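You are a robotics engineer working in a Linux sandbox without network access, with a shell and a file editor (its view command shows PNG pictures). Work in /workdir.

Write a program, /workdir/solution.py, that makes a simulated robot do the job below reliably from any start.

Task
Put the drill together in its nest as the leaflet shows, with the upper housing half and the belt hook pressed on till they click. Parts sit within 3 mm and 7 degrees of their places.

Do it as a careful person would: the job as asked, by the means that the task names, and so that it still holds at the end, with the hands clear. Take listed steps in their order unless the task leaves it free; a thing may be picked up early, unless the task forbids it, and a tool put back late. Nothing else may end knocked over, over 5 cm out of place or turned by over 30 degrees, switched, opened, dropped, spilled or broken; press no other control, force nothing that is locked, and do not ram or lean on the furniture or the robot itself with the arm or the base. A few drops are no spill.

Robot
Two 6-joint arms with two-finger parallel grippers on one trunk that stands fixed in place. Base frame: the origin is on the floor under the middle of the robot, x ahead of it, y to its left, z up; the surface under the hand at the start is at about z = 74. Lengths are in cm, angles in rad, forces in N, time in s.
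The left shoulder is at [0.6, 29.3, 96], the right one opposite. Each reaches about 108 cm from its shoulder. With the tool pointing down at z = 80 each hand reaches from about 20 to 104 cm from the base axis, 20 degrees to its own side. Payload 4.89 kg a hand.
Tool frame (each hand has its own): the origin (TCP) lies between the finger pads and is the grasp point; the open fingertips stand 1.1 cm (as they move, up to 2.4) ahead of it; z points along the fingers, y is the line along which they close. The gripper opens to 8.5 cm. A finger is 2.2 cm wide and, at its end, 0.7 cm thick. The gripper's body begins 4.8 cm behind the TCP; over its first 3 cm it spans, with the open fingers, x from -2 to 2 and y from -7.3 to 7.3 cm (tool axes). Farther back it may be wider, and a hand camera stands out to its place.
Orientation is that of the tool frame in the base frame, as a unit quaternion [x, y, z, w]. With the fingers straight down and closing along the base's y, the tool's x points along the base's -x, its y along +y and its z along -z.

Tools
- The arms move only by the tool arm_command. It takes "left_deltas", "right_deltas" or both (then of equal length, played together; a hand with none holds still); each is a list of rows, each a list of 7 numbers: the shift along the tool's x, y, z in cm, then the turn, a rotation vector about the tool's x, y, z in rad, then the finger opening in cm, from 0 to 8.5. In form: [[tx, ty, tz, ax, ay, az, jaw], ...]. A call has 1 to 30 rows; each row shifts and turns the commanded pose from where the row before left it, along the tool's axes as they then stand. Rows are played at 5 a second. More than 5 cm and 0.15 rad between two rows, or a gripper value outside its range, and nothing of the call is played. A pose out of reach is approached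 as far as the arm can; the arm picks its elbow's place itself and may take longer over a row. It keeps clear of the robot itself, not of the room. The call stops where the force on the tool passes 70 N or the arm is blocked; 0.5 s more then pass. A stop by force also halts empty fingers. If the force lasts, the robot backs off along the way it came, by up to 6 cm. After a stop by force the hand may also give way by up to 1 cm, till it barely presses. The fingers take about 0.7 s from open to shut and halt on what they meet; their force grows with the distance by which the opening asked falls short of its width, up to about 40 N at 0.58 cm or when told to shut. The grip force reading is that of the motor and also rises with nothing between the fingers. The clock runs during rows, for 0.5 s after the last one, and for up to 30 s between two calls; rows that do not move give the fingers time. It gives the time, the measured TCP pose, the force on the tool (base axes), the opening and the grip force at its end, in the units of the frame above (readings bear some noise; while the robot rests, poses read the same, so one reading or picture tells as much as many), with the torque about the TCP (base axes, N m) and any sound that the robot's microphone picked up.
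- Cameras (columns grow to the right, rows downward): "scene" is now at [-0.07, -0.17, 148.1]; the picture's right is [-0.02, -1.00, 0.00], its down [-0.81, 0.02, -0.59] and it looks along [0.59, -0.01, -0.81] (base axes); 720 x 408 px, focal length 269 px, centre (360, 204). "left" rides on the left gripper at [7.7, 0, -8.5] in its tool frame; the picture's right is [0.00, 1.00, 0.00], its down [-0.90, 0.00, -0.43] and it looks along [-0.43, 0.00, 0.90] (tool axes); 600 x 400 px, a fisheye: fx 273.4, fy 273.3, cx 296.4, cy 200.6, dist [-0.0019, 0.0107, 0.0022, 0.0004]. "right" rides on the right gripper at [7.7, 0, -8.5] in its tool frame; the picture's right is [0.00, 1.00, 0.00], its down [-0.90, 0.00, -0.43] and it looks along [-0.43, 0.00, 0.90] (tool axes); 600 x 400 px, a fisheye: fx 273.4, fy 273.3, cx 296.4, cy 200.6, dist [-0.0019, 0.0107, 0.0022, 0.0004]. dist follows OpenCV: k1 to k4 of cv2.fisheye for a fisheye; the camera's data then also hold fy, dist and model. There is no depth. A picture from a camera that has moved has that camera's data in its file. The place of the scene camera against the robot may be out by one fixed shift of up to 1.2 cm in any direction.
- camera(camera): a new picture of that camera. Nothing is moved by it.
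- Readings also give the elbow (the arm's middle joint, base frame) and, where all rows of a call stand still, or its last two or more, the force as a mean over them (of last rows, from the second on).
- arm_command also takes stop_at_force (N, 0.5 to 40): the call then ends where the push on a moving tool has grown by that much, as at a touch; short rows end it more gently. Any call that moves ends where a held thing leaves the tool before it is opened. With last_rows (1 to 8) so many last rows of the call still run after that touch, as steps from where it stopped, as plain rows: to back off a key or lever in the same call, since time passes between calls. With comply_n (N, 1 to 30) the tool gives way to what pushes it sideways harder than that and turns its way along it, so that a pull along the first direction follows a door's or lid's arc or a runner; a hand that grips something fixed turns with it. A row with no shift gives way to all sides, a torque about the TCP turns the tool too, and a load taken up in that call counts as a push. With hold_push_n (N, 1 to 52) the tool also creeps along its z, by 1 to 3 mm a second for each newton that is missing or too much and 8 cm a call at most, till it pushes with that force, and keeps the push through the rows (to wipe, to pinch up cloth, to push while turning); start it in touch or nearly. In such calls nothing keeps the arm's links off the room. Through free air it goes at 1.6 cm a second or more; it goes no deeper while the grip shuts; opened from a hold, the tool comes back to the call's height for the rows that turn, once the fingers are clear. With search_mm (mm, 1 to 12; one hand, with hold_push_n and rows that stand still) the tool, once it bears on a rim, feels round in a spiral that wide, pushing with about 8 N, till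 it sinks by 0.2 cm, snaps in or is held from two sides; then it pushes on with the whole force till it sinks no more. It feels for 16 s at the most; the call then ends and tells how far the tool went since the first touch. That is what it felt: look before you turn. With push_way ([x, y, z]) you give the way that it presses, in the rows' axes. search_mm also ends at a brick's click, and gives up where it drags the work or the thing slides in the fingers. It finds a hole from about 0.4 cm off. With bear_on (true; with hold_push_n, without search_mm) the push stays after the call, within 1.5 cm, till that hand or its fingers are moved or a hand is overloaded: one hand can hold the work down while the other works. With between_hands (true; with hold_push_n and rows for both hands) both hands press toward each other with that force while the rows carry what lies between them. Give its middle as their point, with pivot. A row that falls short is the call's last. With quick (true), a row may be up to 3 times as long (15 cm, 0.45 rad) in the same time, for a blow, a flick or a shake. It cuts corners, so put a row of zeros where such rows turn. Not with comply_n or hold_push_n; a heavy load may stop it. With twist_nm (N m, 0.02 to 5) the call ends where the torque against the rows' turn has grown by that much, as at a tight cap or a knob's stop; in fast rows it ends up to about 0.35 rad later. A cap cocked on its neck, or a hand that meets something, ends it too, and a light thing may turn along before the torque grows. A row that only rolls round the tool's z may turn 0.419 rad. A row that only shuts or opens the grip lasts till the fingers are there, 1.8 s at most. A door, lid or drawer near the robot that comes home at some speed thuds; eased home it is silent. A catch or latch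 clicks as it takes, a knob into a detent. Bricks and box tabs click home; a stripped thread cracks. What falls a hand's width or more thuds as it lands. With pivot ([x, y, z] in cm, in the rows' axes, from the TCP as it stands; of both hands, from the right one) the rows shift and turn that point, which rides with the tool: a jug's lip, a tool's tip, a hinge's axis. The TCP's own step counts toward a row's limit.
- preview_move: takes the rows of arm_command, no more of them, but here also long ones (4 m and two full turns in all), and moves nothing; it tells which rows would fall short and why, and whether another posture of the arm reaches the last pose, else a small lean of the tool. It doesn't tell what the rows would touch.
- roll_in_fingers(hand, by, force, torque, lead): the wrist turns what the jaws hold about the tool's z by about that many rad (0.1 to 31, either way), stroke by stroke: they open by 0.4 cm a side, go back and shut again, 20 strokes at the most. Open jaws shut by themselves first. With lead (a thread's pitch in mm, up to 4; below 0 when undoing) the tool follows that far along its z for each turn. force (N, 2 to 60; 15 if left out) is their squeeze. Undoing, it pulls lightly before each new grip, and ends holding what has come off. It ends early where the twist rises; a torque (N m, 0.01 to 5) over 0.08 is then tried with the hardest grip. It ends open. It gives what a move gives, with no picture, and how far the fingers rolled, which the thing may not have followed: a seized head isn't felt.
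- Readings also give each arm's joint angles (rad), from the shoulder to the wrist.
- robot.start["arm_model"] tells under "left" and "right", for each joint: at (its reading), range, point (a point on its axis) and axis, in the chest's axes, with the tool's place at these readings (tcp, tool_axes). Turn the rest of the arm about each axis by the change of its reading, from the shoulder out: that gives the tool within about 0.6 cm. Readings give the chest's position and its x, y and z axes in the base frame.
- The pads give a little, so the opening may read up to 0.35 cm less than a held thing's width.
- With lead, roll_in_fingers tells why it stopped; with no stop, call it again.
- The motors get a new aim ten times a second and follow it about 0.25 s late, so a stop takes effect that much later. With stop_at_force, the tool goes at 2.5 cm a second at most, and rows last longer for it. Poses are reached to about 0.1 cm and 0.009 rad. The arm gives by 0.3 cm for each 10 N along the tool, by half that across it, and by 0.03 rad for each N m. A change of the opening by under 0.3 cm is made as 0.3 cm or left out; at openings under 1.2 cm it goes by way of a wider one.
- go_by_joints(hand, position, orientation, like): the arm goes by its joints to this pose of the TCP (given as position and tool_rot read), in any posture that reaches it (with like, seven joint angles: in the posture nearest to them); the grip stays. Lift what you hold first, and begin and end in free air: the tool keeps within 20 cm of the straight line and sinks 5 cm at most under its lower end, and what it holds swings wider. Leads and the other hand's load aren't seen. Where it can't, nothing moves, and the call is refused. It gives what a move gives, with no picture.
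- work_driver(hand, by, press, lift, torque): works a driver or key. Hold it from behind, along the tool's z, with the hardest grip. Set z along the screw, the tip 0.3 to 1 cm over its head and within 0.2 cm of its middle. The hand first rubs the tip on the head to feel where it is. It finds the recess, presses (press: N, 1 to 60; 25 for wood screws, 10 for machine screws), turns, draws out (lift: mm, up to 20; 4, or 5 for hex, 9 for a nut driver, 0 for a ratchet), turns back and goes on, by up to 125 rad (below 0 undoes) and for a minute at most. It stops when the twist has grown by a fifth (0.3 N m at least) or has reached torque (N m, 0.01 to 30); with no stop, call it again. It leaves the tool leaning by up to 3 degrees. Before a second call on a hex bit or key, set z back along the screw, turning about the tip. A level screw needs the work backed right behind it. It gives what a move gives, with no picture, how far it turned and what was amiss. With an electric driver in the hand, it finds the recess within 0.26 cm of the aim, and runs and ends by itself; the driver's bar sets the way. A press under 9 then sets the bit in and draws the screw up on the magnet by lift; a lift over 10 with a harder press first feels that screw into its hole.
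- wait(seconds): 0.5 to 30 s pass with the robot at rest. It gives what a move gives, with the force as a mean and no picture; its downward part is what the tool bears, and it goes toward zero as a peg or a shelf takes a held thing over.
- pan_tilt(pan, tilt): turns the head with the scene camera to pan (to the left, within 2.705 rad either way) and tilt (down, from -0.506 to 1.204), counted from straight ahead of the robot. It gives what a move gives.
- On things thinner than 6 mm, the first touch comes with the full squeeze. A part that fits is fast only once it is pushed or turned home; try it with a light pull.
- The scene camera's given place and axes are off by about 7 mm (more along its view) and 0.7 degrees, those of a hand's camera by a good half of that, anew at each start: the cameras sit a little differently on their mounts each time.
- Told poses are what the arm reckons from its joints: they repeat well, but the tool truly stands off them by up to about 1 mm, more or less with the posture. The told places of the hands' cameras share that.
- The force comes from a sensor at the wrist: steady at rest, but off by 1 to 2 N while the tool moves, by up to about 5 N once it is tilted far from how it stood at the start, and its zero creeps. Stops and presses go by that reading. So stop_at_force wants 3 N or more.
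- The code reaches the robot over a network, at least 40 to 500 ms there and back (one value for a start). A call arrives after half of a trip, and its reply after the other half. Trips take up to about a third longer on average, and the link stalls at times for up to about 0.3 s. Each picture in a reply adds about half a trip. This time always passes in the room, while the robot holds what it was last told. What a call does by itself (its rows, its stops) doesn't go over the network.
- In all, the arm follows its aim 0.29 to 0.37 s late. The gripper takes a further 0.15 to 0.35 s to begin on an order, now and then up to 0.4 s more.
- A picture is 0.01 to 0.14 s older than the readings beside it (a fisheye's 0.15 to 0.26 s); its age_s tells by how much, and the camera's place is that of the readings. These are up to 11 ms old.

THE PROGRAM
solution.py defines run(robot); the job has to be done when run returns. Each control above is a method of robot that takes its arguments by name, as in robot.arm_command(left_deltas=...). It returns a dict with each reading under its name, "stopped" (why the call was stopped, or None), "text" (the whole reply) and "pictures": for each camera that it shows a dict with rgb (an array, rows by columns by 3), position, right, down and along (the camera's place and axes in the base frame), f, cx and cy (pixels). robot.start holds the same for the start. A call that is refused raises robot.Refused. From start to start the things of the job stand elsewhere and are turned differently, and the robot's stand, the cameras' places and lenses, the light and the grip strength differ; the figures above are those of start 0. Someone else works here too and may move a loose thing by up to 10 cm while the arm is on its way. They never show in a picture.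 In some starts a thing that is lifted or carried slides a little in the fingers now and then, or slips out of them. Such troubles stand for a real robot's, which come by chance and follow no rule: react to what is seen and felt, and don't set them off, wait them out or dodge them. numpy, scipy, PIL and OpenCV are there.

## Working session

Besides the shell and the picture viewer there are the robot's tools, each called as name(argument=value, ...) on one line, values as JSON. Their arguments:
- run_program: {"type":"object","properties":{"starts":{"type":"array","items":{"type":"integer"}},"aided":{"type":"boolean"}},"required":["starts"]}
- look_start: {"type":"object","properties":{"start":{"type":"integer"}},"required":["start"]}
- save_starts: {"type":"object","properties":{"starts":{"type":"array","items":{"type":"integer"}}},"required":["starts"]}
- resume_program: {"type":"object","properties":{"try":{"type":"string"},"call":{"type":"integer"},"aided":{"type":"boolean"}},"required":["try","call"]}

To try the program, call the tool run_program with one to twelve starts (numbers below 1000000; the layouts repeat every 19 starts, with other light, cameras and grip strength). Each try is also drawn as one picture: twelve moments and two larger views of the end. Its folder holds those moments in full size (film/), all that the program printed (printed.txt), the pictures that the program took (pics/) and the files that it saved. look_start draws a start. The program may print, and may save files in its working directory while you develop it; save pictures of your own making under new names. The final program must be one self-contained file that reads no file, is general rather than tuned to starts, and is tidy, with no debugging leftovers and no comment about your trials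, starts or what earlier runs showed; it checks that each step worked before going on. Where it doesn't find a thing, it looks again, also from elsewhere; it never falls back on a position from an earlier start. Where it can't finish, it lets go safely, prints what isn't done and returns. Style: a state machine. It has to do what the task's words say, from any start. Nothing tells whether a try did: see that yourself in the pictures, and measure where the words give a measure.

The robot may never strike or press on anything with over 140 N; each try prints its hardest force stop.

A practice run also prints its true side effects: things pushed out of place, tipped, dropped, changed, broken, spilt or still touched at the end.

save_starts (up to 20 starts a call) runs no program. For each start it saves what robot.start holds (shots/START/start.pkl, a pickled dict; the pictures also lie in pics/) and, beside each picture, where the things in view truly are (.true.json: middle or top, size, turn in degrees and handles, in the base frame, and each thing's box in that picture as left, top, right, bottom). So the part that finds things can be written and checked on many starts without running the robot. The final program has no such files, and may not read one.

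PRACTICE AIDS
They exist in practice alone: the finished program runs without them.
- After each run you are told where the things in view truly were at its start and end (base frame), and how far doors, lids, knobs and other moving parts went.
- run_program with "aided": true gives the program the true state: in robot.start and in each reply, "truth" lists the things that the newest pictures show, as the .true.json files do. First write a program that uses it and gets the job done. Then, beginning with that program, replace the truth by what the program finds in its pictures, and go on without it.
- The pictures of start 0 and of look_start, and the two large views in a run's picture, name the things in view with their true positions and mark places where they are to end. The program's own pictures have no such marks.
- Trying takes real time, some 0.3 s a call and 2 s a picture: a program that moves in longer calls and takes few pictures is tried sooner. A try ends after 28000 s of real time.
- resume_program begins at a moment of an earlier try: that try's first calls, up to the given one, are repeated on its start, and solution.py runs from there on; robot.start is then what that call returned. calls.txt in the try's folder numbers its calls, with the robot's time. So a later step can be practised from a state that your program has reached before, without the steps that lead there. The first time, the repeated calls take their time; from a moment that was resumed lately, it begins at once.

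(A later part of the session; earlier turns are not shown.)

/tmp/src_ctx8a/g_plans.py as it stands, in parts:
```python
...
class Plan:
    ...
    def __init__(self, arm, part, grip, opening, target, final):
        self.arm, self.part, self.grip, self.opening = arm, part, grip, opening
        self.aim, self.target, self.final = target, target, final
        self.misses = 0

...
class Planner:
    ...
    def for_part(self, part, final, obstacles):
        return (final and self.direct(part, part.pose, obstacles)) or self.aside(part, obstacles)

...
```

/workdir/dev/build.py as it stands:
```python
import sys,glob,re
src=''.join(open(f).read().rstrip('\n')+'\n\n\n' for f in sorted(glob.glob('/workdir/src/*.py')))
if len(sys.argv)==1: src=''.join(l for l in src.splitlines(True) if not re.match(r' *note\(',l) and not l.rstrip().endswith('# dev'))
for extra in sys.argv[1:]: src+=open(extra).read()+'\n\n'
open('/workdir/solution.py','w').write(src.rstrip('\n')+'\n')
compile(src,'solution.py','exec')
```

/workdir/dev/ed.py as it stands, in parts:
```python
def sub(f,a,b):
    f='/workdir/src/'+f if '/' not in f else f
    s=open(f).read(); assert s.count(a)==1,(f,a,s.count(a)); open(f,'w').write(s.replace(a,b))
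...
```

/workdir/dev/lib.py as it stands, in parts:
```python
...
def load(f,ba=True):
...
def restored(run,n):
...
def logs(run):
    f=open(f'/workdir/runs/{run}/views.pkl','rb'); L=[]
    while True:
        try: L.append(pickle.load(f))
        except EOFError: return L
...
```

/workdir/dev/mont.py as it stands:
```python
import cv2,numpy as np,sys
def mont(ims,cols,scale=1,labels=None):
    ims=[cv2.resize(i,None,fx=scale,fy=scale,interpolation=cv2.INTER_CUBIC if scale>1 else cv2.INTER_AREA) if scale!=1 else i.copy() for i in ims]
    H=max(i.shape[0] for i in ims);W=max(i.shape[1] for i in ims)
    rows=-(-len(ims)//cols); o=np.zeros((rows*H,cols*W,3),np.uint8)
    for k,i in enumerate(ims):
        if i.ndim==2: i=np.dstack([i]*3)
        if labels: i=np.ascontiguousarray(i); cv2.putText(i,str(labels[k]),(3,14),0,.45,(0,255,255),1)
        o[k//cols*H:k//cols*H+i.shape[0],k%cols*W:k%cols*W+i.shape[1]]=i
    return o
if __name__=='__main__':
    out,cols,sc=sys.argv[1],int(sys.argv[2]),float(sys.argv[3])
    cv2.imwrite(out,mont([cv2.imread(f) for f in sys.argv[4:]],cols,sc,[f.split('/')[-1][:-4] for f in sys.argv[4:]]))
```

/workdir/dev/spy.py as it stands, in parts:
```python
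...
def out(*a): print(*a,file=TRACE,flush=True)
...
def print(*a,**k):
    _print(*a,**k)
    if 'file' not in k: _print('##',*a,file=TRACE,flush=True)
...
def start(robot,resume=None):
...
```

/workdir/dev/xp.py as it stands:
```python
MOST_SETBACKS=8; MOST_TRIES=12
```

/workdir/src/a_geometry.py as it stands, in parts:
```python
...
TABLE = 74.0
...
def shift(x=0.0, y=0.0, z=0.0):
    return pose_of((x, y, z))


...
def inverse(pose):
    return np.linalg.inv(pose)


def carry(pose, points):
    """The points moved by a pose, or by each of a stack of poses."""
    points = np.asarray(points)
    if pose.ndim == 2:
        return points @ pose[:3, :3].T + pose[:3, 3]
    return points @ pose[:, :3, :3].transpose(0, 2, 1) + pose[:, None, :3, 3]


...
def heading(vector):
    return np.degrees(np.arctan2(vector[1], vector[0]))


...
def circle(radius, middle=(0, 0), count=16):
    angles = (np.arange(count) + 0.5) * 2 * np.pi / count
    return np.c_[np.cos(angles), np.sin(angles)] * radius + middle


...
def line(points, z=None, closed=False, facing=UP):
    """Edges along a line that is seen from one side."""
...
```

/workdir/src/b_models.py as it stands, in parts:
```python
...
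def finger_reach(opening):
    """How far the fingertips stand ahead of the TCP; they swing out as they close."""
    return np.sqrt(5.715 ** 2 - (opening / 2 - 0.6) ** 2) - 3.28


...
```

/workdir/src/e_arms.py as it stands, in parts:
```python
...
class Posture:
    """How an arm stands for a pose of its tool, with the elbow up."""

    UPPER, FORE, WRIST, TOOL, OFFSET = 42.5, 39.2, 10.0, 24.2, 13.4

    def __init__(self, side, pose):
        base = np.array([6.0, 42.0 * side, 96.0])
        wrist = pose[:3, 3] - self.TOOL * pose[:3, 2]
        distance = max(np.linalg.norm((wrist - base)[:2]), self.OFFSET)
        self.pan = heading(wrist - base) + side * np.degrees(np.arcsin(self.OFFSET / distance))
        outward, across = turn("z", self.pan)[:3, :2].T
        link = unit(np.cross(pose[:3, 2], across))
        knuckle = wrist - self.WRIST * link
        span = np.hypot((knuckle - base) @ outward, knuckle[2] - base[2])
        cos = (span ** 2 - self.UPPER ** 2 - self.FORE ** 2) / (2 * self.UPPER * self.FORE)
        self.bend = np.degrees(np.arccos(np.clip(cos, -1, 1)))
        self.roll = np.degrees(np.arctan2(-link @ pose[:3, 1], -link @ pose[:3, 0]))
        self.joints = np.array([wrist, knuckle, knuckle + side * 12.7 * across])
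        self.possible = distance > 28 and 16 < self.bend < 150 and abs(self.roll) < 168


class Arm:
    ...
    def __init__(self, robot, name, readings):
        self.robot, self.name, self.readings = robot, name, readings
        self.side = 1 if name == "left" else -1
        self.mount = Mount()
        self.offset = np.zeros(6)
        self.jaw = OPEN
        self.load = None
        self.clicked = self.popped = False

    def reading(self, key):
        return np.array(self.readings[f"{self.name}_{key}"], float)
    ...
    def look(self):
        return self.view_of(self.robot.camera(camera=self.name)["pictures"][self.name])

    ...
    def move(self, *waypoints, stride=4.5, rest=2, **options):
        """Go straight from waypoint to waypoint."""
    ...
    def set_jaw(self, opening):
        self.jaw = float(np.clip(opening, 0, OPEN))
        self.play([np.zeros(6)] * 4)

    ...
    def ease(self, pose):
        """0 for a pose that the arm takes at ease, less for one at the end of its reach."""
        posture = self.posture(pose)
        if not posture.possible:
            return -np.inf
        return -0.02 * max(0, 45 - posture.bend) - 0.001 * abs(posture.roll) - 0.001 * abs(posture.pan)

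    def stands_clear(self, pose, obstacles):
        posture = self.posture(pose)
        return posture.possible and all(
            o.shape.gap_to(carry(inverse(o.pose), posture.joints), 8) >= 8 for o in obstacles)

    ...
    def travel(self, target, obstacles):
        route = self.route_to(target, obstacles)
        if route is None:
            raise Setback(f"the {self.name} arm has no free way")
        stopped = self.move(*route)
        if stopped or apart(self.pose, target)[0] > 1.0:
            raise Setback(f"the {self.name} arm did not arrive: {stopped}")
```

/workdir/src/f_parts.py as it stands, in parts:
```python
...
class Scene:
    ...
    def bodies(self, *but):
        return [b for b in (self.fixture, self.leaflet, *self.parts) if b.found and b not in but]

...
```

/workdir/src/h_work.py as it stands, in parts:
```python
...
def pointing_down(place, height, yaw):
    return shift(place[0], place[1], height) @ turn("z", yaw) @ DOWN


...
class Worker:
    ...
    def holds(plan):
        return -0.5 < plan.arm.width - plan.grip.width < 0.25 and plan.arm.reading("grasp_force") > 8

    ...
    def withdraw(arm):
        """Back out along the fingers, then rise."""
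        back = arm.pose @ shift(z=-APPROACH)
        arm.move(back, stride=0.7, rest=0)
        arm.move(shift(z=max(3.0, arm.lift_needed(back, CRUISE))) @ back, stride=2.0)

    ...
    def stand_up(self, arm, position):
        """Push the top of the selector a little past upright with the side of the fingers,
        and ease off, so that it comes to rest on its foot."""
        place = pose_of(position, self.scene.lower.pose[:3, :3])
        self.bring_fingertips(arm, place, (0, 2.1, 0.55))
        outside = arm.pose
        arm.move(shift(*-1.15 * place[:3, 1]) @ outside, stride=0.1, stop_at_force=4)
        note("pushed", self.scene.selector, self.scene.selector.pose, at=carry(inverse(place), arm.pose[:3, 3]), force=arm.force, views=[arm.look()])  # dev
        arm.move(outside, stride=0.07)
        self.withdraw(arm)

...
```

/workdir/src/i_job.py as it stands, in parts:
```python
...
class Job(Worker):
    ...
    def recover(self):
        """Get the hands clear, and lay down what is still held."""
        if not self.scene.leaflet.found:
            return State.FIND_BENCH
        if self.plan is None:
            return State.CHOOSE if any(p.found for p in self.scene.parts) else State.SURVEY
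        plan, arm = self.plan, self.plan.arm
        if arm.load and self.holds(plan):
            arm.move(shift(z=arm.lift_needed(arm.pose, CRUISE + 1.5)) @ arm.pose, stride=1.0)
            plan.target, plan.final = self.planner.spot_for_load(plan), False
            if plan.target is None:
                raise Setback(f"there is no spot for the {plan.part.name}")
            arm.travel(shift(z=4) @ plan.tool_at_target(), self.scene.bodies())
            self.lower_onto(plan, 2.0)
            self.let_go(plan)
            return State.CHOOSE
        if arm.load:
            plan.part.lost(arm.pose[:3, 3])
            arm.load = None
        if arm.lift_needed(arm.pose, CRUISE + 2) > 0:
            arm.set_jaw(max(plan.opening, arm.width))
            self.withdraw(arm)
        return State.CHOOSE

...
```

```bash
cd /workdir/dev; export OMP_NUM_THREADS=1 OPENBLAS_NUM_THREADS=1; cat > t68.py <<'EOF'
from lib import *
import re,collections
D=pickle.load(open('/workdir/runs/040_start207/prev.pkl','rb'))
print(collections.Counter(tuple(sorted(set(re.findall(r'row \d+: ([^;]*);',t)))) for _,_,t in D))
print([t for _,_,t in D if 'every' not in t][0])
im=np.full((900,1200,3),255,np.uint8)
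for name,pose,t in D:
    s=1 if name=='left' else -1; P=Posture(s,pose); ok='every' in t
    rows=sorted(set(map(int,re.findall(r'row (\d+):',t))))
    col=(0,160,0) if ok else (0,0,255) if "robot's body" in t else (255,0,0)
    for k in range(3):
        j=P.joints[k]; cv2.circle(im,(int(400*k+(j[0]-0)*8),int(450-(j[2]-70)*8)),3,col,-1)
        cv2.circle(im,(int(400*k+(j[0]-0)*8),int(880-(j[1]*s+50)*3)),3,col,-1)
    if not ok and (P.joints[1,2]>90 or P.joints[1,0]>24): print(name,rows,P.joints.round().tolist(),round(P.bend),round(P.roll),set(re.findall(r'row \d+: ([^;]*);',t)))
for k in range(3):
    for x in(10,20,30): cv2.line(im,(400*k+8*x,0),(400*k+8*x,900),(200,200,200))
for z in(80,90,100): cv2.line(im,(0,450-(z-70)*8),(1200,450-(z-70)*8),(200,200,200))
cv2.imwrite('/workdir/v/a.png',im)
EOF
python t68.py | head -60
```

```text
Counter({(): 732, ('joint 6 at its end (1 is at the shoulder)',): 90, ('the arm would meet the other arm',): 47, ("the arm would meet the robot's body",): 29, ('joint 3 at its end (1 is at the shoulder)',): 2})
left hand would fall short: row 8 (row 8: the arm would meet the robot's body; short by 1.3 cm and 0.0 rad; no clear posture reaches the last pose from here; it does with the tool turned by [0.087, 0.209, 0.14] rad about the base axes)
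left [4] [[33.0, 9.0, 109.0], [25.0, 14.0, 109.0], [32.0, 25.0, 109.0]] 132 -163 {'joint 6 at its end (1 is at the shoulder)'}
left [4] [[29.0, -24.0, 91.0], [24.0, -15.0, 93.0], [35.0, -9.0, 93.0]] 88 82 {"the arm would meet the robot's body"}
left [4] [[29.0, -43.0, 107.0], [25.0, -34.0, 105.0], [37.0, -29.0, 105.0]] 35 89 {'the arm would meet the other arm'}
left [4] [[32.0, -26.0, 104.0], [27.0, -18.0, 103.0], [38.0, -11.0, 103.0]] 81 -164 {'joint 6 at its end (1 is at the shoulder)'}
left [4] [[25.0, -6.0, 95.0], [20.0, 1.0, 92.0], [30.0, 9.0, 92.0]] 120 -152 {'joint 6 at its end (1 is at the shoulder)'}
left [4] [[33.0, 65.0, 100.0], [28.0, 56.0, 99.0], [17.0, 62.0, 99.0]] 148 140 {'joint 6 at its end (1 is at the shoulder)'}
left [4] [[20.0, -25.0, 106.0], [17.0, -16.0, 104.0], [28.0, -11.0, 104.0]] 89 -165 {'joint 6 at its end (1 is at the shoulder)'}
left [4] [[19.0, -43.0, 102.0], [16.0, -33.0, 102.0], [28.0, -29.0, 102.0]] 48 62 {'the arm would meet the other arm'}
left [4] [[32.0, -35.0, 108.0], [28.0, -27.0, 108.0], [39.0, -21.0, 108.0]] 58 -150 {'joint 6 at its end (1 is at the shoulder)'}
left [4] [[19.0, -38.0, 98.0], [17.0, -29.0, 94.0], [29.0, -25.0, 94.0]] 61 -149 {'joint 6 at its end (1 is at the shoulder)'}
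left [4] [[21.0, -16.0, 106.0], [17.0, -8.0, 101.0], [28.0, -2.0, 101.0]] 105 -127 {'joint 6 at its end (1 is at the shoulder)'}
left [3] [[35.0, -35.0, 107.0], [30.0, -26.0, 106.0], [41.0, -20.0, 106.0]] 58 -26 {'the arm would meet the other arm'}
left [3] [[38.0, 84.0, 96.0], [36.0, 79.0, 104.0], [24.0, 84.0, 104.0]] 111 126 {'joint 6 at its end (1 is at the shoulder)'}
left [3] [[34.0, -37.0, 109.0], [30.0, -29.0, 113.0], [41.0, -23.0, 113.0]] 44 1 {'the arm would meet the other arm'}
left [4] [[35.0, -7.0, 98.0], [30.0, -3.0, 90.0], [40.0, 6.0, 90.0]] 105 -164 {'joint 6 at its end (1 is at the shoulder)'}
left [4] [[26.0, 5.0, 101.0], [19.0, 12.0, 100.0], [27.0, 21.0, 100.0]] 137 -155 {'joint 6 at its end (1 is at the shoulder)'}
left [4] [[25.0, -20.0, 103.0], [20.0, -12.0, 105.0], [32.0, -6.0, 105.0]] 96 -160 {'joint 6 at its end (1 is at the shoulder)'}
left [4] [[16.0, -43.0, 89.0], [13.0, -34.0, 93.0], [25.0, -31.0, 93.0]] 46 -35 {'the arm would meet the other arm'}
left [4] [[19.0, -30.0, 96.0], [15.0, -21.0, 94.0], [27.0, -16.0, 94.0]] 81 12 {'the arm would meet the other arm'}
left [3] [[25.0, -41.0, 105.0], [21.0, -32.0, 109.0], [33.0, -27.0, 109.0]] 44 -99 {'the arm would meet the other arm'}
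left [4] [[23.0, 5.0, 97.0], [16.0, 12.0, 96.0], [25.0, 21.0, 96.0]] 139 -136 {'joint 6 at its end (1 is at the shoulder)'}
left [4] [[17.0, -16.0, 103.0], [13.0, -8.0, 99.0], [25.0, -3.0, 99.0]] 107 -162 {'joint 6 at its end (1 is at the shoulder)'}
left [4] [[36.0, 61.0, 100.0], [30.0, 53.0, 98.0], [20.0, 61.0, 98.0]] 147 151 {'joint 6 at its end (1 is at the shoulder)'}
left [4] [[37.0, 8.0, 104.0], [29.0, 13.0, 101.0], [36.0, 24.0, 101.0]] 129 -152 {'joint 6 at its end (1 is at the shoulder)'}
left [4] [[18.0, -35.0, 105.0], [15.0, -27.0, 99.0], [27.0, -23.0, 99.0]] 65 132 {'the arm would meet the other arm'}
left [4] [[30.0, -43.0, 104.0], [26.0, -34.0, 104.0], [38.0, -29.0, 104.0]] 34 69 {'the arm would meet the other arm'}
left [4] [[31.0, -39.0, 105.0], [27.0, -31.0, 101.0], [38.0, -25.0, 101.0]] 47 -145 {'joint 6 at its end (1 is at the shoulder)'}
left [4] [[31.0, -34.0, 100.0], [26.0, -26.0, 100.0], [37.0, -20.0, 100.0]] 64 -158 {'joint 6 at its end (1 is at the shoulder)'}
left [4] [[29.0, -23.0, 103.0], [24.0, -15.0, 103.0], [35.0, -8.0, 103.0]] 89 -164 {'joint 6 at its end (1 is at the shoulder)'}
left [4] [[34.0, 65.0, 107.0], [29.0, 56.0, 109.0], [18.0, 62.0, 109.0]] 142 159 {'joint 6 at its end (1 is at the shoulder)'}
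left [4] [[20.0, -40.0, 104.0], [16.0, -31.0, 103.0], [29.0, -27.0, 103.0]] 54 133 {'the arm would meet the other arm'}
left [4] [[31.0, -21.0, 99.0], [26.0, -12.0, 99.0], [36.0, -5.0, 99.0]] 93 -160 {'joint 6 at its end (1 is at the shoulder)'}
left [4] [[34.0, -36.0, 102.0], [29.0, -27.0, 103.0], [40.0, -21.0, 103.0]] 57 -149 {'joint 6 at its end (1 is at the shoulder)'}
left [4] [[16.0, -46.0, 103.0], [14.0, -37.0, 105.0], [26.0, -33.0, 105.0]] 32 -52 {'the arm would meet the other arm'}
left [4] [[18.0, -30.0, 97.0], [16.0, -23.0, 104.0], [28.0, -19.0, 104.0]] 75 -163 {'joint 6 at its end (1 is at the shoulder)'}
left [4] [[29.0, -12.0, 109.0], [23.0, -4.0, 107.0], [33.0, 4.0, 107.0]] 108 -146 {'joint 6 at its end (1 is at the shoulder)'}
left [4] [[18.0, -21.0, 104.0], [15.0, -14.0, 98.0], [27.0, -9.0, 98.0]] 96 -151 {'joint 6 at its end (1 is at the shoulder)'}
left [4] [[36.0, -30.0, 91.0], [31.0, -22.0, 94.0], [42.0, -15.0, 94.0]] 69 -159 {'joint 6 at its end (1 is at the shoulder)'}
left [3] [[27.0, -40.0, 106.0], [23.0, -31.0, 107.0], [34.0, -26.0, 107.0]] 49 -99 {'the arm would meet the other arm'}
left [4] [[22.0, -11.0, 93.0], [17.0, -3.0, 94.0], [28.0, 4.0, 94.0]] 115 -148 {'joint 6 at its end (1 is at the shoulder)'}
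left [4] [[19.0, -30.0, 102.0], [15.0, -21.0, 106.0], [27.0, -17.0, 106.0]] 79 143 {'the arm would meet the other arm'}
left [4] [[47.0, 62.0, 110.0], [40.0, 55.0, 106.0], [32.0, 65.0, 106.0]] 128 151 {'joint 6 at its end (1 is at the shoulder)'}
left [4] [[16.0, -27.0, 95.0], [13.0, -18.0, 91.0], [25.0, -14.0, 91.0]] 87 -82 {'the arm would meet the other arm'}
left [4] [[36.0, -28.0, 104.0], [31.0, -20.0, 104.0], [41.0, -13.0, 104.0]] 73 -166 {'joint 6 at its end (1 is at the shoulder)'}
left [3] [[27.0, -39.0, 101.0], [23.0, -31.0, 104.0], [35.0, -25.0, 104.0]] 51 -96 {'the arm would meet the other arm'}
left [5] [[21.0, -41.0, 94.0], [17.0, -31.0, 92.0], [29.0, -27.0, 92.0]] 53 -105 {'the arm would meet the other arm'}
left [4] [[39.0, 69.0, 99.0], [34.0, 61.0, 97.0], [23.0, 68.0, 97.0]] 135 159 {'joint 6 at its end (1 is at the shoulder)'}
left [5] [[19.0, -30.0, 97.0], [16.0, -24.0, 90.0], [28.0, -19.0, 90.0]] 73 130 {'the arm would meet the other arm'}
left [4] [[23.0, 10.0, 102.0], [18.0, 15.0, 95.0], [26.0, 25.0, 95.0]] 143 -146 {'joint 6 at its end (1 is at the shoulder)'}
left [3] [[36.0, -36.0, 104.0], [31.0, -27.0, 102.0], [42.0, -21.0, 102.0]] 54 -75 {'the arm would meet the other arm'}
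left [3] [[36.0, -37.0, 107.0], [31.0, -29.0, 107.0], [42.0, -22.0, 107.0]] 48 -23 {'the arm would meet the other arm'}
left [4] [[30.0, -34.0, 110.0], [26.0, -25.0, 108.0], [37.0, -19.0, 108.0]] 64 -153 {'joint 6 at its end (1 is at the shoulder)'}
left [6] [[21.0, -40.0, 96.0], [17.0, -31.0, 95.0], [29.0, -27.0, 95.0]] 55 -16 {'the arm would meet the other arm'}
left [4] [[14.0, -25.0, 96.0], [11.0, -17.0, 101.0], [23.0, -13.0, 101.0]] 90 91 {'the arm would meet the other arm'}
left [4] [[40.0, 18.0, 106.0], [31.0, 21.0, 102.0], [35.0, 33.0, 102.0]] 136 -166 {'joint 6 at its end (1 is at the shoulder)'}
left [3] [[34.0, -38.0, 111.0], [29.0, -29.0, 111.0], [41.0, -23.0, 111.0]] 45 104 {'the arm would meet the other arm'}
left [4] [[35.0, 52.0, 86.0], [29.0, 46.0, 83.0], [20.0, 55.0, 83.0]] 148 147 {'joint 6 at its end (1 is at the shoulder)'}
left [4] [[26.0, 2.0, 102.0], [20.0, 8.0, 97.0], [29.0, 17.0, 97.0]] 131 -166 {'joint 6 at its end (1 is at the shoulder)'}Traceback (most recent call last):
  File "/workdir/dev/t68.py", line 14, in <module>
    if not ok and (P.joints[1,2]>90 or P.joints[1,0]>24): print(name,rows,P.joints.round().tolist(),round(P.bend),round(P.roll),set(re.findall(r'row \d+: ([^;]*);',t)))
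                                                          ~~~~~^^^^^^^^^^^^^^^^^^^^^^^^^^^^^^^^^^^^^^^^^^^^^^^^^^^^^^^^^^^^^^^^^^^^^^^^^^^^^^^^^^^^^^^^^^^^^^^^^^^^^^^^^
BrokenPipeError: [Errno 32] Broken pipe
```

View /workdir/v/a.png

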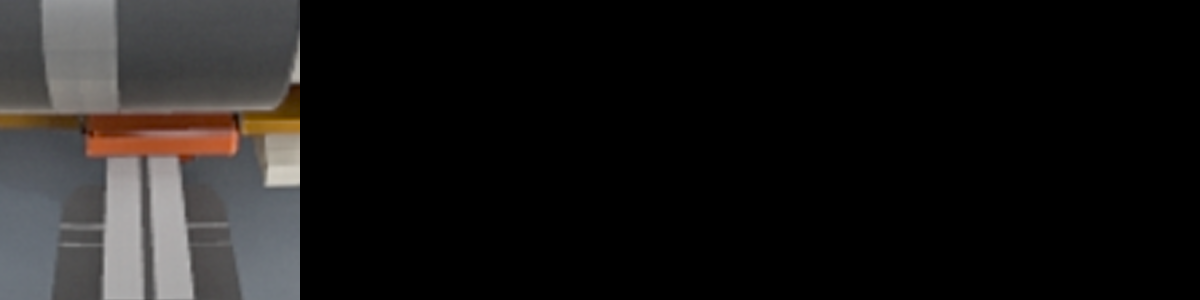

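```bash
cd /workdir/dev; export OMP_NUM_THREADS=1 OPENBLAS_NUM_THREADS=1; cat > t68.py <<'EOF'
from lib import *
import re,collections
D=pickle.load(open('/workdir/runs/040_start207/prev.pkl','rb'))
OK=[]
for name,pose,t in D:
    s=1 if name=='left' else -1; P=Posture(s,pose); ok='every' in t
    rows=sorted(set(map(int,re.findall(r'row (\d+):',t))))
    if ok: OK.append((P,s))
    if "robot's body" in t or 'joint 3' in t: print(name,rows,(P.joints*(1,s,1)).round().astype(int).tolist(),round(P.bend),round(P.roll),round(P.pan*s),re.findall(r'short by (\S+)',t),'j3' if 'joint 3' in t else '')
print('ok ones, low and near')
for P,s in sorted(OK,key=lambda o:np.hypot(max(o[0].joints[1,0]-12,0),max(o[0].joints[1,2]-80,0)))[:25]: print((P.joints*(1,s,1)).round().astype(int).tolist(),round(P.bend),round(P.pan*s))
print('ok ones, far across')
for P,s in sorted(OK,key=lambda o:o[0].pan*o[1])[:12]: print((P.joints*(1,s,1)).round().astype(int).tolist(),round(P.bend),round(P.pan*s))
EOF
python t68.py
```

```text
left [8] [[25, -15, 88], [21, -8, 82], [32, -1, 82]] 101 -86 -59 ['1.3'] 
left [4] [[29, -24, 91], [24, -15, 93], [35, -9, 93]] 88 82 -60 ['5.8'] 
left [7] [[22, 11, 90], [17, 15, 82], [25, 25, 82]] 138 -45 -40 ['0.9'] 
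left [8] [[21, 7, 92], [16, 12, 85], [25, 21, 85]] 136 98 -46 ['0.7'] 
left [8] [[18, 13, 92], [14, 17, 83], [22, 26, 83]] 143 55 -42 ['3.2'] 
left [8] [[14, 4, 87], [9, 12, 82], [20, 18, 82]] 136 -58 -58 ['3.5'] 
left [7] [[13, 4, 91], [10, 9, 82], [21, 15, 82]] 132 135 -59 ['0.7'] 
left [7] [[15, 15, 89], [11, 19, 80], [20, 28, 80]] 144 -60 -44 ['2.6'] 
left [4] [[35, -38, 91], [31, -30, 86], [42, -24, 86]] 45 89 -61 ['2.1'] 
left [8] [[19, 10, 91], [15, 15, 83], [24, 24, 83]] 140 31 -45 ['2.9'] 
left [7] [[18, 1, 89], [15, 6, 80], [25, 13, 80]] 124 -115 -56 ['2.5'] 
right [4] [[30, -44, 106], [26, -35, 106], [37, -30, 106]] 28 64 -66 ['0.6'] j3
right [8] [[20, 10, 88], [14, 15, 82], [23, 25, 82]] 140 -45 -44 ['3.5'] 
right [8] [[22, 1, 92], [18, 6, 84], [28, 14, 84]] 126 -98 -50 ['1.7'] 
right [4] [[14, 10, 88], [10, 16, 82], [19, 24, 82]] 142 147 -51 ['5.8'] 
right [8] [[12, 5, 93], [9, 10, 85], [20, 17, 85]] 136 -76 -60 ['1.5'] 
right [4] [[30, -30, 87], [25, -22, 88], [36, -16, 88]] 73 -79 -62 ['5.0'] 
right [7] [[15, -11, 89], [12, -6, 81], [24, -1, 81]] 107 -44 -66 ['1.7'] 
right [8] [[26, 18, 91], [21, 21, 83], [26, 32, 83]] 143 98 -24 ['1.2'] 
right [8] [[15, 1, 93], [12, 6, 85], [23, 12, 85]] 128 -124 -59 ['1.9'] 
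right [7] [[20, -20, 90], [17, -15, 82], [29, -9, 82]] 89 -164 -65 ['1.2'] 
right [7] [[14, -4, 86], [11, 2, 79], [23, 8, 79]] 119 -20 -63 ['3.8'] 
right [4] [[22, -7, 98], [17, 1, 99], [27, 8, 99]] 122 -78 -57 ['2.5'] 
right [8] [[21, 8, 94], [18, 11, 85], [27, 20, 85]] 134 106 -45 ['1.5'] 
right [4] [[30, -45, 104], [26, -36, 103], [38, -31, 103]] 23 -116 -66 ['0.9'] j3
right [8] [[24, -3, 92], [20, 1, 84], [30, 9, 84]] 117 121 -53 ['1.2'] 
right [8] [[22, 19, 93], [16, 21, 85], [22, 33, 85]] 150 83 -27 ['1.0'] 
right [8] [[25, 9, 91], [19, 14, 84], [27, 23, 84]] 136 -131 -40 ['1.3'] 
right [7] [[30, 26, 87], [22, 27, 81], [23, 39, 81]] 147 -22 -6 ['2.0'] 
right [8] [[28, 60, 91], [25, 53, 84], [14, 58, 84]] 150 63 67 ['2.0'] 
right [8] [[32, 52, 91], [28, 47, 83], [18, 55, 83]] 149 -3 50 ['3.6'] 
ok ones, low and near
[[17, 14, 95], [14, 16, 86], [22, 26, 86]] 144 -43
[[17, 13, 94], [12, 18, 87], [21, 27, 87]] 147 -43
[[17, 14, 94], [12, 18, 87], [20, 28, 87]] 149 -43
[[12, 14, 96], [9, 18, 87], [18, 26, 87]] 149 -51
[[21, 3, 94], [17, 7, 86], [27, 15, 86]] 129 -51
[[18, 2, 95], [14, 7, 88], [25, 15, 88]] 131 -54
[[22, -2, 94], [18, 2, 86], [29, 10, 86]] 120 -54
[[18, 1, 96], [14, 7, 88], [25, 14, 88]] 130 -55
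[[18, 13, 95], [13, 18, 89], [21, 27, 89]] 149 -42
[[18, -1, 88], [13, 8, 89], [23, 15, 89]] 132 -57
[[13, 4, 97], [9, 10, 89], [20, 16, 89]] 136 -60
[[24, 3, 93], [20, 8, 85], [29, 16, 85]] 127 -47
[[24, -3, 93], [19, 3, 86], [29, 11, 86]] 121 -52
[[23, 0, 95], [19, 5, 87], [29, 13, 87]] 124 -51
[[23, 2, 95], [19, 7, 87], [28, 16, 87]] 129 -48
[[22, -35, 94], [20, -30, 86], [32, -25, 86]] 55 -68
[[26, 14, 93], [21, 17, 85], [27, 28, 85]] 141 -32
[[14, -11, 96], [11, -4, 90], [23, 1, 90]] 114 -67
[[22, -1, 97], [18, 4, 89], [28, 12, 89]] 125 -53
[[25, 10, 95], [20, 14, 88], [28, 24, 88]] 139 -38
[[21, 13, 98], [16, 17, 90], [24, 27, 90]] 145 -39
[[28, 14, 93], [20, 19, 88], [26, 30, 88]] 145 -29
[[18, 9, 97], [12, 15, 91], [22, 24, 91]] 146 -47
[[28, -2, 89], [23, 3, 82], [33, 12, 82]] 117 -48
[[21, 6, 98], [16, 11, 91], [26, 19, 91]] 136 -47
ok ones, far across
[[23, -43, 97], [19, -34, 101], [31, -30, 101]] 43 -70
[[23, -42, 93], [20, -32, 92], [31, -28, 92]] 49 -69
[[24, -41, 102], [20, -32, 100], [32, -27, 100]] 49 -69
[[21, -32, 105], [17, -24, 101], [29, -19, 101]] 74 -69
[[22, -35, 94], [20, -30, 86], [32, -25, 86]] 55 -68
[[23, -37, 96], [20, -29, 91], [32, -24, 91]] 60 -68
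[[24, -38, 101], [20, -29, 105], [32, -24, 105]] 57 -68
[[25, -41, 95], [21, -32, 97], [33, -27, 97]] 50 -68
[[26, -42, 106], [22, -33, 104], [34, -29, 104]] 41 -68
[[20, -27, 97], [17, -20, 104], [29, -16, 104]] 80 -68
[[13, -11, 97], [9, -2, 97], [21, 3, 97]] 119 -68
[[22, -33, 102], [19, -24, 99], [30, -19, 99]] 73 -68
```

```bash
cd /workdir; python - <<'EOF'
import sys; sys.path.insert(0,'dev')
from ed import *
sub('e_arms.py','''        self.possible = distance > 28 and 16 < self.bend < 150 and abs(self.roll) < 168
''','''        floor = self.STAND_TOP if self.joints[:, 0].min() < self.STAND_REACH else TABLE
        self.possible = (distance > 28 and 16 < self.bend < 150 and abs(self.roll) < 168
                         and knuckle[2] > floor + 7.5)
''')
sub('e_arms.py','''    UPPER, FORE, WRIST, TOOL, OFFSET = 42.5, 39.2, 10.0, 24.2, 13.4
''','''    UPPER, FORE, WRIST, TOOL, OFFSET = 42.5, 39.2, 10.0, 24.2, 13.4
    STAND_TOP, STAND_REACH = 79.5, 29.0     # The plate on which the arms stand.
''')
sub('e_arms.py','''        self.load = None
        self.clicked = self.popped = False
''','''        self.load = None
        self.failures = []
        self.clicked = self.popped = False
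''')
sub('e_arms.py','''        """0 for a pose that the arm takes at ease, less for one at the end of its reach."""
        posture = self.posture(pose)
        if not posture.possible:
            return -np.inf
        return -0.02 * max(0, 45 - posture.bend) - 0.001 * abs(posture.roll) - 0.001 * abs(posture.pan)
''','''        """0 for a pose that the arm takes at ease, less for one at the end of its reach
        or like one in which something has gone wrong."""
        posture = self.posture(pose)
        failures = sum(abs(pose - other)[:3, 3].max() < 2 and abs(pose - other)[:3, :3].max() < 0.2
                       for other in self.failures)
        if not posture.possible or failures > 2:
            return -np.inf
        return (-0.02 * max(0, 45 - posture.bend) - 0.001 * abs(posture.roll) - 0.001 * abs(posture.pan)
                - 0.6 * failures)
''')
sub('h_work.py','''shift(*-1.15 * place[:3, 1])''','''shift(*-1.02 * place[:3, 1])''')
sub('g_plans.py','''        self.aim, self.target, self.final = target, target, final
''','''        self.start, self.aim, self.target, self.final = part.pose, target, target, final
''')
sub('i_job.py','''        if arm.load and self.holds(plan):
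            arm.move(''','''        held = arm.load and self.holds(plan)
        arm.failures.append((plan.aim if held else plan.start) @ plan.grip.pose)
        if held:
            arm.move(''')
EOF
cd dev; export OMP_NUM_THREADS=1 OPENBLAS_NUM_THREADS=1; cat > t69.py <<'EOF'
from lib import *
import time
def desc(p):
    if p is None: return 'NONE'
    return f"{p.arm.name} final={p.final} w={p.grip.width:.2f} leans {np.degrees(np.arccos(-(p.start@p.grip.pose)[2,2])):.0f} {np.degrees(np.arccos(-(p.target@p.grip.pose)[2,2].clip(-1,1))):.0f} worth {p.grip.worth:.1f}"
n=0
for r in sorted(glob.glob('/workdir/runs/03[4569]*/views.pkl')):
    run=r.split('/')[-2]; L=logs(run)
    for i,l in enumerate(L):
        if l['tag']!='in hand' or (L[i-1]['tag']=='in hand'): continue
        w=restored(run,l['state']); p=w.plan; n+=1; p.start=p.part.pose
        a,b=p.arm.posture(p.part.pose@p.grip.pose),p.arm.posture(p.target@p.grip.pose)
        if not(a.possible and b.possible):
            p.arm.load=None; p.part.found=True; t=time.time()
            q=w.planner.for_part(p.part,w.final,w.scene.bodies(p.part))
            print(run,l['n'],p.part.name,a.joints[1],b.joints[1],desc(p),'=>',desc(q),round(time.time()-t),flush=True)
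print(n)
w=restored('039_start207',233); p=w.plan
for k in range(8):
    q=w.planner.for_part(p.part,True,w.scene.bodies(p.part)); print(desc(q))
    if q: q.arm.failures.append(q.start@q.grip.pose)
EOF
time python t69.py
```

```text
035_start72 170 motor controller [19.87 -0.07 86.44] [22.37 -9.16 94.07] right final=False w=3.40 leans 60 30 worth 0.0 => right final=False w=3.40 leans 45 45 worth -0.1 2
039_start205 176 motor controller [19.6 -0.8 86.1] [22.33 -9.23 94.07] right final=False w=3.40 leans 59 30 worth 0.0 => left final=False w=3.40 leans 44 45 worth -0.1 2
241
left final=False w=2.35 leans 45 42 worth -1.8
right final=False w=2.35 leans 45 42 worth -1.8
left final=False w=2.35 leans 45 42 worth -1.8
right final=False w=2.35 leans 45 42 worth -1.8
left final=False w=2.35 leans 45 42 worth -1.8
right final=False w=2.35 leans 45 42 worth -1.8
left final=False w=2.35 leans 45 42 worth -1.8
right final=False w=2.35 leans 45 42 worth -1.8
real	1m38.837s
user	1m36.970s
sys	0m1.105s
```

```bash
cd /workdir/dev; export OMP_NUM_THREADS=1 OPENBLAS_NUM_THREADS=1; grep -h "drive\|lower" ../runs/039_start206/trace.txt | cut -c1-140; cat > t70.py <<'EOF'
from lib import *
import collections
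for r in sorted(glob.glob('/workdir/runs/02[5-9]*/views.pkl')+glob.glob('/workdir/runs/03*/views.pkl')):
    run=r.split('/')[-2]; S=[]
    for l in logs(run):
        if l['tag']=='seat' and l['name']!='lower housing half':
            a,b=l['truth'].get('lower housing half'),l['truth'].get('drive unit')
            if a and b: S.append(round(a['centre'][1]-b['centre'][1],1))
    if S: print(run,[k for k,_ in itertools.groupby(S)],end=' | ')
EOF
python t70.py
```

```text
 18 survey lower quality=0.81 merits=[128.09  32.98] | e-t[ 0.08 -0.09  0.02] t3
 18 survey drive quality=0.81 merits=[62.28  2.31] | e-t[ 0.28 -0.01 -0.14] t0
 67 choose lower
 72 measure lower quality=0.87 edges=0.63 share=0.99 | e-t[ 0.1  -0.13  0.01] t3
 75 relook lower distance=0.03 angle=0.06 quality=0.88 share=0.98 | e-t[ 0.08 -0.14  0.01] t3
 82 grasp lower miss=[ 0.   -0.02 -0.05] width=4.29 want=4.26 force=24.40
 85 in hand lower moved=[-0.01  0.   -0.03] turned=[0.2 0.4 0.2] quality=0.62 | e-t[ 0.15 -0.07  0.03] t3
 87 in hand lower moved=[ 0.02 -0.   -0.  ] turned=[ 0.2 -0.1 -0. ] quality=0.63 | e-t[0.06 0.07 0.08] t0
 91 entry lower miss=[ 0.04 -0.03  0.01]
 92 touch lower left=-0.26 stopped=True force=[0.1 0.3 0.7]
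100 seat lower off=[0.19 0.03 0.06] angle=1.43 q=0.81 q2=0.81 | e-t[ 0.06  0.04 -0.01] t1
## lower housing half: in place
100 choose drive
105 measure drive quality=0.83 edges=0.53 share=1.00 | e-t[ 0.28  0.01 -0.15] t0
107 relook drive distance=0.04 angle=0.18 quality=0.87 share=1.00 | e-t[ 0.25  0.03 -0.1 ] t0
112 grasp drive miss=[-0.03 -0.02 -0.02] width=4.48 want=4.50 force=24.40
115 in hand drive moved=[-0.01  0.   -0.01] turned=[-0.   0.4  0.1] quality=0.50 | e-t[ 0.29 -0.04 -0.11] t0
117 in hand drive moved=[-0.01  0.    0.02] turned=[-0.  -0.1 -0. ] quality=0.47 | e-t[ 0.12  0.24 -0.06] t0
117 base lower moved=[ 0.04 -0.01 -0.  ] | e-t[ 0.09  0.04 -0.07] t1
118 entry drive miss=[0.02 0.03 0.03]
119 touch drive left=-0.34 stopped=False force=[-0.9 -0.4 -6.2]
127 seat drive off=[ 0.07  0.01 -0.03] angle=0.50 q=0.59 q2=0.59 | e-t[ 0.15  0.17 -0.08] t4
## drive unit: in place
144 base lower moved=[ 0.06  0.02 -0.  ] | e-t[ 0.07  0.06 -0.07] t0
168 base lower moved=[-0.03  0.02 -0.  ] | e-t[ 0.02  0.08 -0.07] t0
196 base lower moved=[ 0.02 -0.05  0.  ] | e-t[ 0.04  0.05 -0.07] t0
226 base lower moved=[0.01 0.   0.  ] | e-t[ 0.    0.02 -0.07] t0
283 base lower moved=[ 0.02 -0.   -0.  ] | e-t[ 0.01  0.05 -0.07] t0
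324 base lower moved=[-0.01  0.01 -0.  ] | e-t[ 0.01  0.08 -0.07] t0
341 seat drive off=[ 0.09 -0.    0.01] angle=0.64 q=0.50 q2=0.50 | e-t[ 0.15  0.22 -0.04] t5
363 base lower moved=[ 0.03 -0.01  0.  ] | e-t[ 0.03 -0.02 -0.07] t0
```

```bash
cd /workdir; grep "seat drive" runs/039_start208/trace.txt | head -1; ls runs/039_start208/ | grep state | tr '\n' ' '; cat > dev/x4.py <<'EOF'
def play(w):
    sc=w.scene; arm=w.plan.arm; H=sc.lower.pose
    spot=carry(H,(9.0,6.86,-0.45))
    tool=max((pointing_down(spot,spot[2]+finger_reach(4.2),heading(H[:3,0])+y) for y in(0,180)),key=arm.ease)
    arm.set_jaw(6.5); arm.travel(shift(z=5)@tool,sc.bodies()); arm.move(tool,stride=.5,stop_at_force=6); arm.set_jaw(3.5)
    def tell(tag):
        arm.look(); T=w.robot.T; a,b=T['lower housing half'],T['drive unit']
        out(tag,carry(inverse(tool),arm.pose[:3,3]),'F',arm.force,'lower',a['centre'],a['yaw'],'drive',b['centre'],b['yaw'],'diff',round(a['centre'][1]-b['centre'][1],1))
    tell('gripped')
    for d in [.15]*5+[-.15]*10+[.15]*5:
        arm.move(shift(*d*H[:3,0])@arm.pose,stride=.2,stop_at_force=12); tell(d)
    arm.set_jaw(6.5); w.withdraw(arm)
EOF
N=$(grep "seat drive" runs/039_start208/trace.txt | head -1 | awk '{print $1}'); cat > dev/x2.py <<EOF
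def run(robot):
    w=start(robot,'/workdir/runs/039_start208/state_$N.pkl'); play(w)
EOF
python dev/build.py dev/spy.py dev/xp.py dev/x4.py dev/x2.py; echo $N
```

```text
 81 seat drive off=[ 0.03 -0.01  0.01] angle=0.22 q=0.55 q2=0.55 | e-t[ 0.06  0.18 -0.04] t10
state_108.pkl state_128.pkl state_137.pkl state_156.pkl state_165.pkl state_18.pkl state_186.pkl state_195.pkl state_217.pkl state_22.pkl state_239.pkl state_259.pkl state_268.pkl state_279.pkl state_287.pkl state_310.pkl state_311.pkl state_321.pkl state_339.pkl state_340.pkl state_42.pkl state_51.pkl state_72.pkl state_81.pkl state_99.pkl 81
```

```bash
cd /workdir; ls runs | tail -20; wc -l src/*.py solution.py; tail -60 solution.py
```

```text
034_start50
034_start71
035_start60
035_start61
035_start62
035_start65
035_start72
036_start200
036_start201
036_start202
036_start203
036_start204
037_start203
038_start203
039_start205
039_start206
039_start207
039_start208
039_start209
040_start207
   329 src/a_geometry.py
   208 src/b_models.py
   250 src/c_vision.py
   278 src/d_search.py
   210 src/e_arms.py
   243 src/f_parts.py
   180 src/g_plans.py
   398 src/h_work.py
   284 src/i_job.py
  2481 solution.py
  4861 total
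def state(w):
    p=w.plan; P=w.scene.parts
    return dict(m=[(a.mount.pose,a.mount.bias,a.offset,a.jaw,a.load and a.load.pose) for a in w.arms],b=[(b.pose,b.found,b.seated,b.last_seen) for b in [w.scene.fixture,w.scene.leaflet]+P],
      plan=p and (w.arms.index(p.arm),P.index(p.part),p.grip.pose,p.grip.width,p.opening,p.target,p.final,p.grip.pinch,p.aim),part=w.part and P.index(w.part),final=w.final,n=w.robot.n,r={k:v for k,v in w.arms[0].readings.items() if k.startswith(('left_','right_'))})
def restore(w,d):
    P=w.scene.parts
    if d['plan']:
        a,p,g,wd,o,t,f,pi,ai=d['plan']; w.plan=Plan(w.arms[a],P[p],Grip(g,wd,pi,0,f),o,t,f); w.plan.aim=ai
    for a,(p,b,o,j,l) in zip(w.arms,d['m']):
        a.mount.pose,a.mount.bias,a.offset,a.jaw=p,b,o,j
        if l is not None: a.load=Body(w.plan.part.shape,l,True)
    for b,(p,f,s,l) in zip([w.scene.fixture,w.scene.leaflet]+P,d['b']): b.pose,b.found,b.seated,b.last_seen=p,f,s,l
    for b in P[8:]: b.clicked=b.seated
    w.part=None if d['part'] is None else P[d['part']]; w.final=d['final']
def note(tag,part,pose,save=False,views=None,text=False,**k):
    w=J[0]; s=f"{w.robot.n:3} {tag} {(part.name or '').replace('housing ','').split()[-2:][0][:7]}"
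    for a,b in k.items(): s+=f' {a}='+(f'{b:.2f}' if isinstance(b,(float,np.floating)) or getattr(b,'ndim',1)==0 else str(b))
    t=w.robot.T.get(part.name)
    if t and pose is not None and tag not in('entry','touch','search','grasp'): s+=f" | e-t{carry(pose,part.shape.middle)-t['centre']} t{t['tilt']}"
    if text: s+=' | '+' '.join(l for l in w.robot.last['text'].split('\n') if not re.match(r'(left_|right_|time|chest|head|truth)',l))[:400]
    out(s)
    if save: pickle.dump(state(w),open(f'state_{w.robot.n}.pkl','wb'))
    if views:
        LOG[:]=[]; LOG.append(dict(tag=tag,n=w.robot.n,name=part.name,pose=pose,state=state(w),truth=dict(w.robot.T),views=[dict(rgb=v.rgb,reading=v.reading,hand=[a.mount for a in w.arms].index(v.mount),opening=v.opening,focal=v.focal,centre=v.centre,distortion=v.distortion) for v in views]))
        pickle.dump(LOG[-1],open('views.pkl','ab'))
def start(robot,resume=None):
    d=resume and pickle.load(open(resume,'rb'))
    if d:
        st=dict(robot.start); st['pictures']={h:robot.camera(camera=h)['pictures'][h] for h in('left','right')}
    spy=Spy(robot,d['n']+2 if d else 0)
    if d: spy.start=st
    w=J[0]=Job(spy)
    if d: restore(w,d)
    return w
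_report=Job.report
def report(w):
    _report(w); import resource; out('PROF','RSS',resource.getrusage(0).ru_maxrss//1024,' '.join(f'{k}={v.round().astype(int).tolist()}' for k,v in PROF.items()))
Job.report=report
def run(robot): start(robot).run()


MOST_SETBACKS=8; MOST_TRIES=12


def play(w):
    sc=w.scene; arm=w.plan.arm; H=sc.lower.pose
    spot=carry(H,(9.0,6.86,-0.45))
    tool=max((pointing_down(spot,spot[2]+finger_reach(4.2),heading(H[:3,0])+y) for y in(0,180)),key=arm.ease)
    arm.set_jaw(6.5); arm.travel(shift(z=5)@tool,sc.bodies()); arm.move(tool,stride=.5,stop_at_force=6); arm.set_jaw(3.5)
    def tell(tag):
        arm.look(); T=w.robot.T; a,b=T['lower housing half'],T['drive unit']
        out(tag,carry(inverse(tool),arm.pose[:3,3]),'F',arm.force,'lower',a['centre'],a['yaw'],'drive',b['centre'],b['yaw'],'diff',round(a['centre'][1]-b['centre'][1],1))
    tell('gripped')
    for d in [.15]*5+[-.15]*10+[.15]*5:
        arm.move(shift(*d*H[:3,0])@arm.pose,stride=.2,stop_at_force=12); tell(d)
    arm.set_jaw(6.5); w.withdraw(arm)


def run(robot):
    w=start(robot,'/workdir/runs/039_start208/state_81.pkl'); play(w)
```

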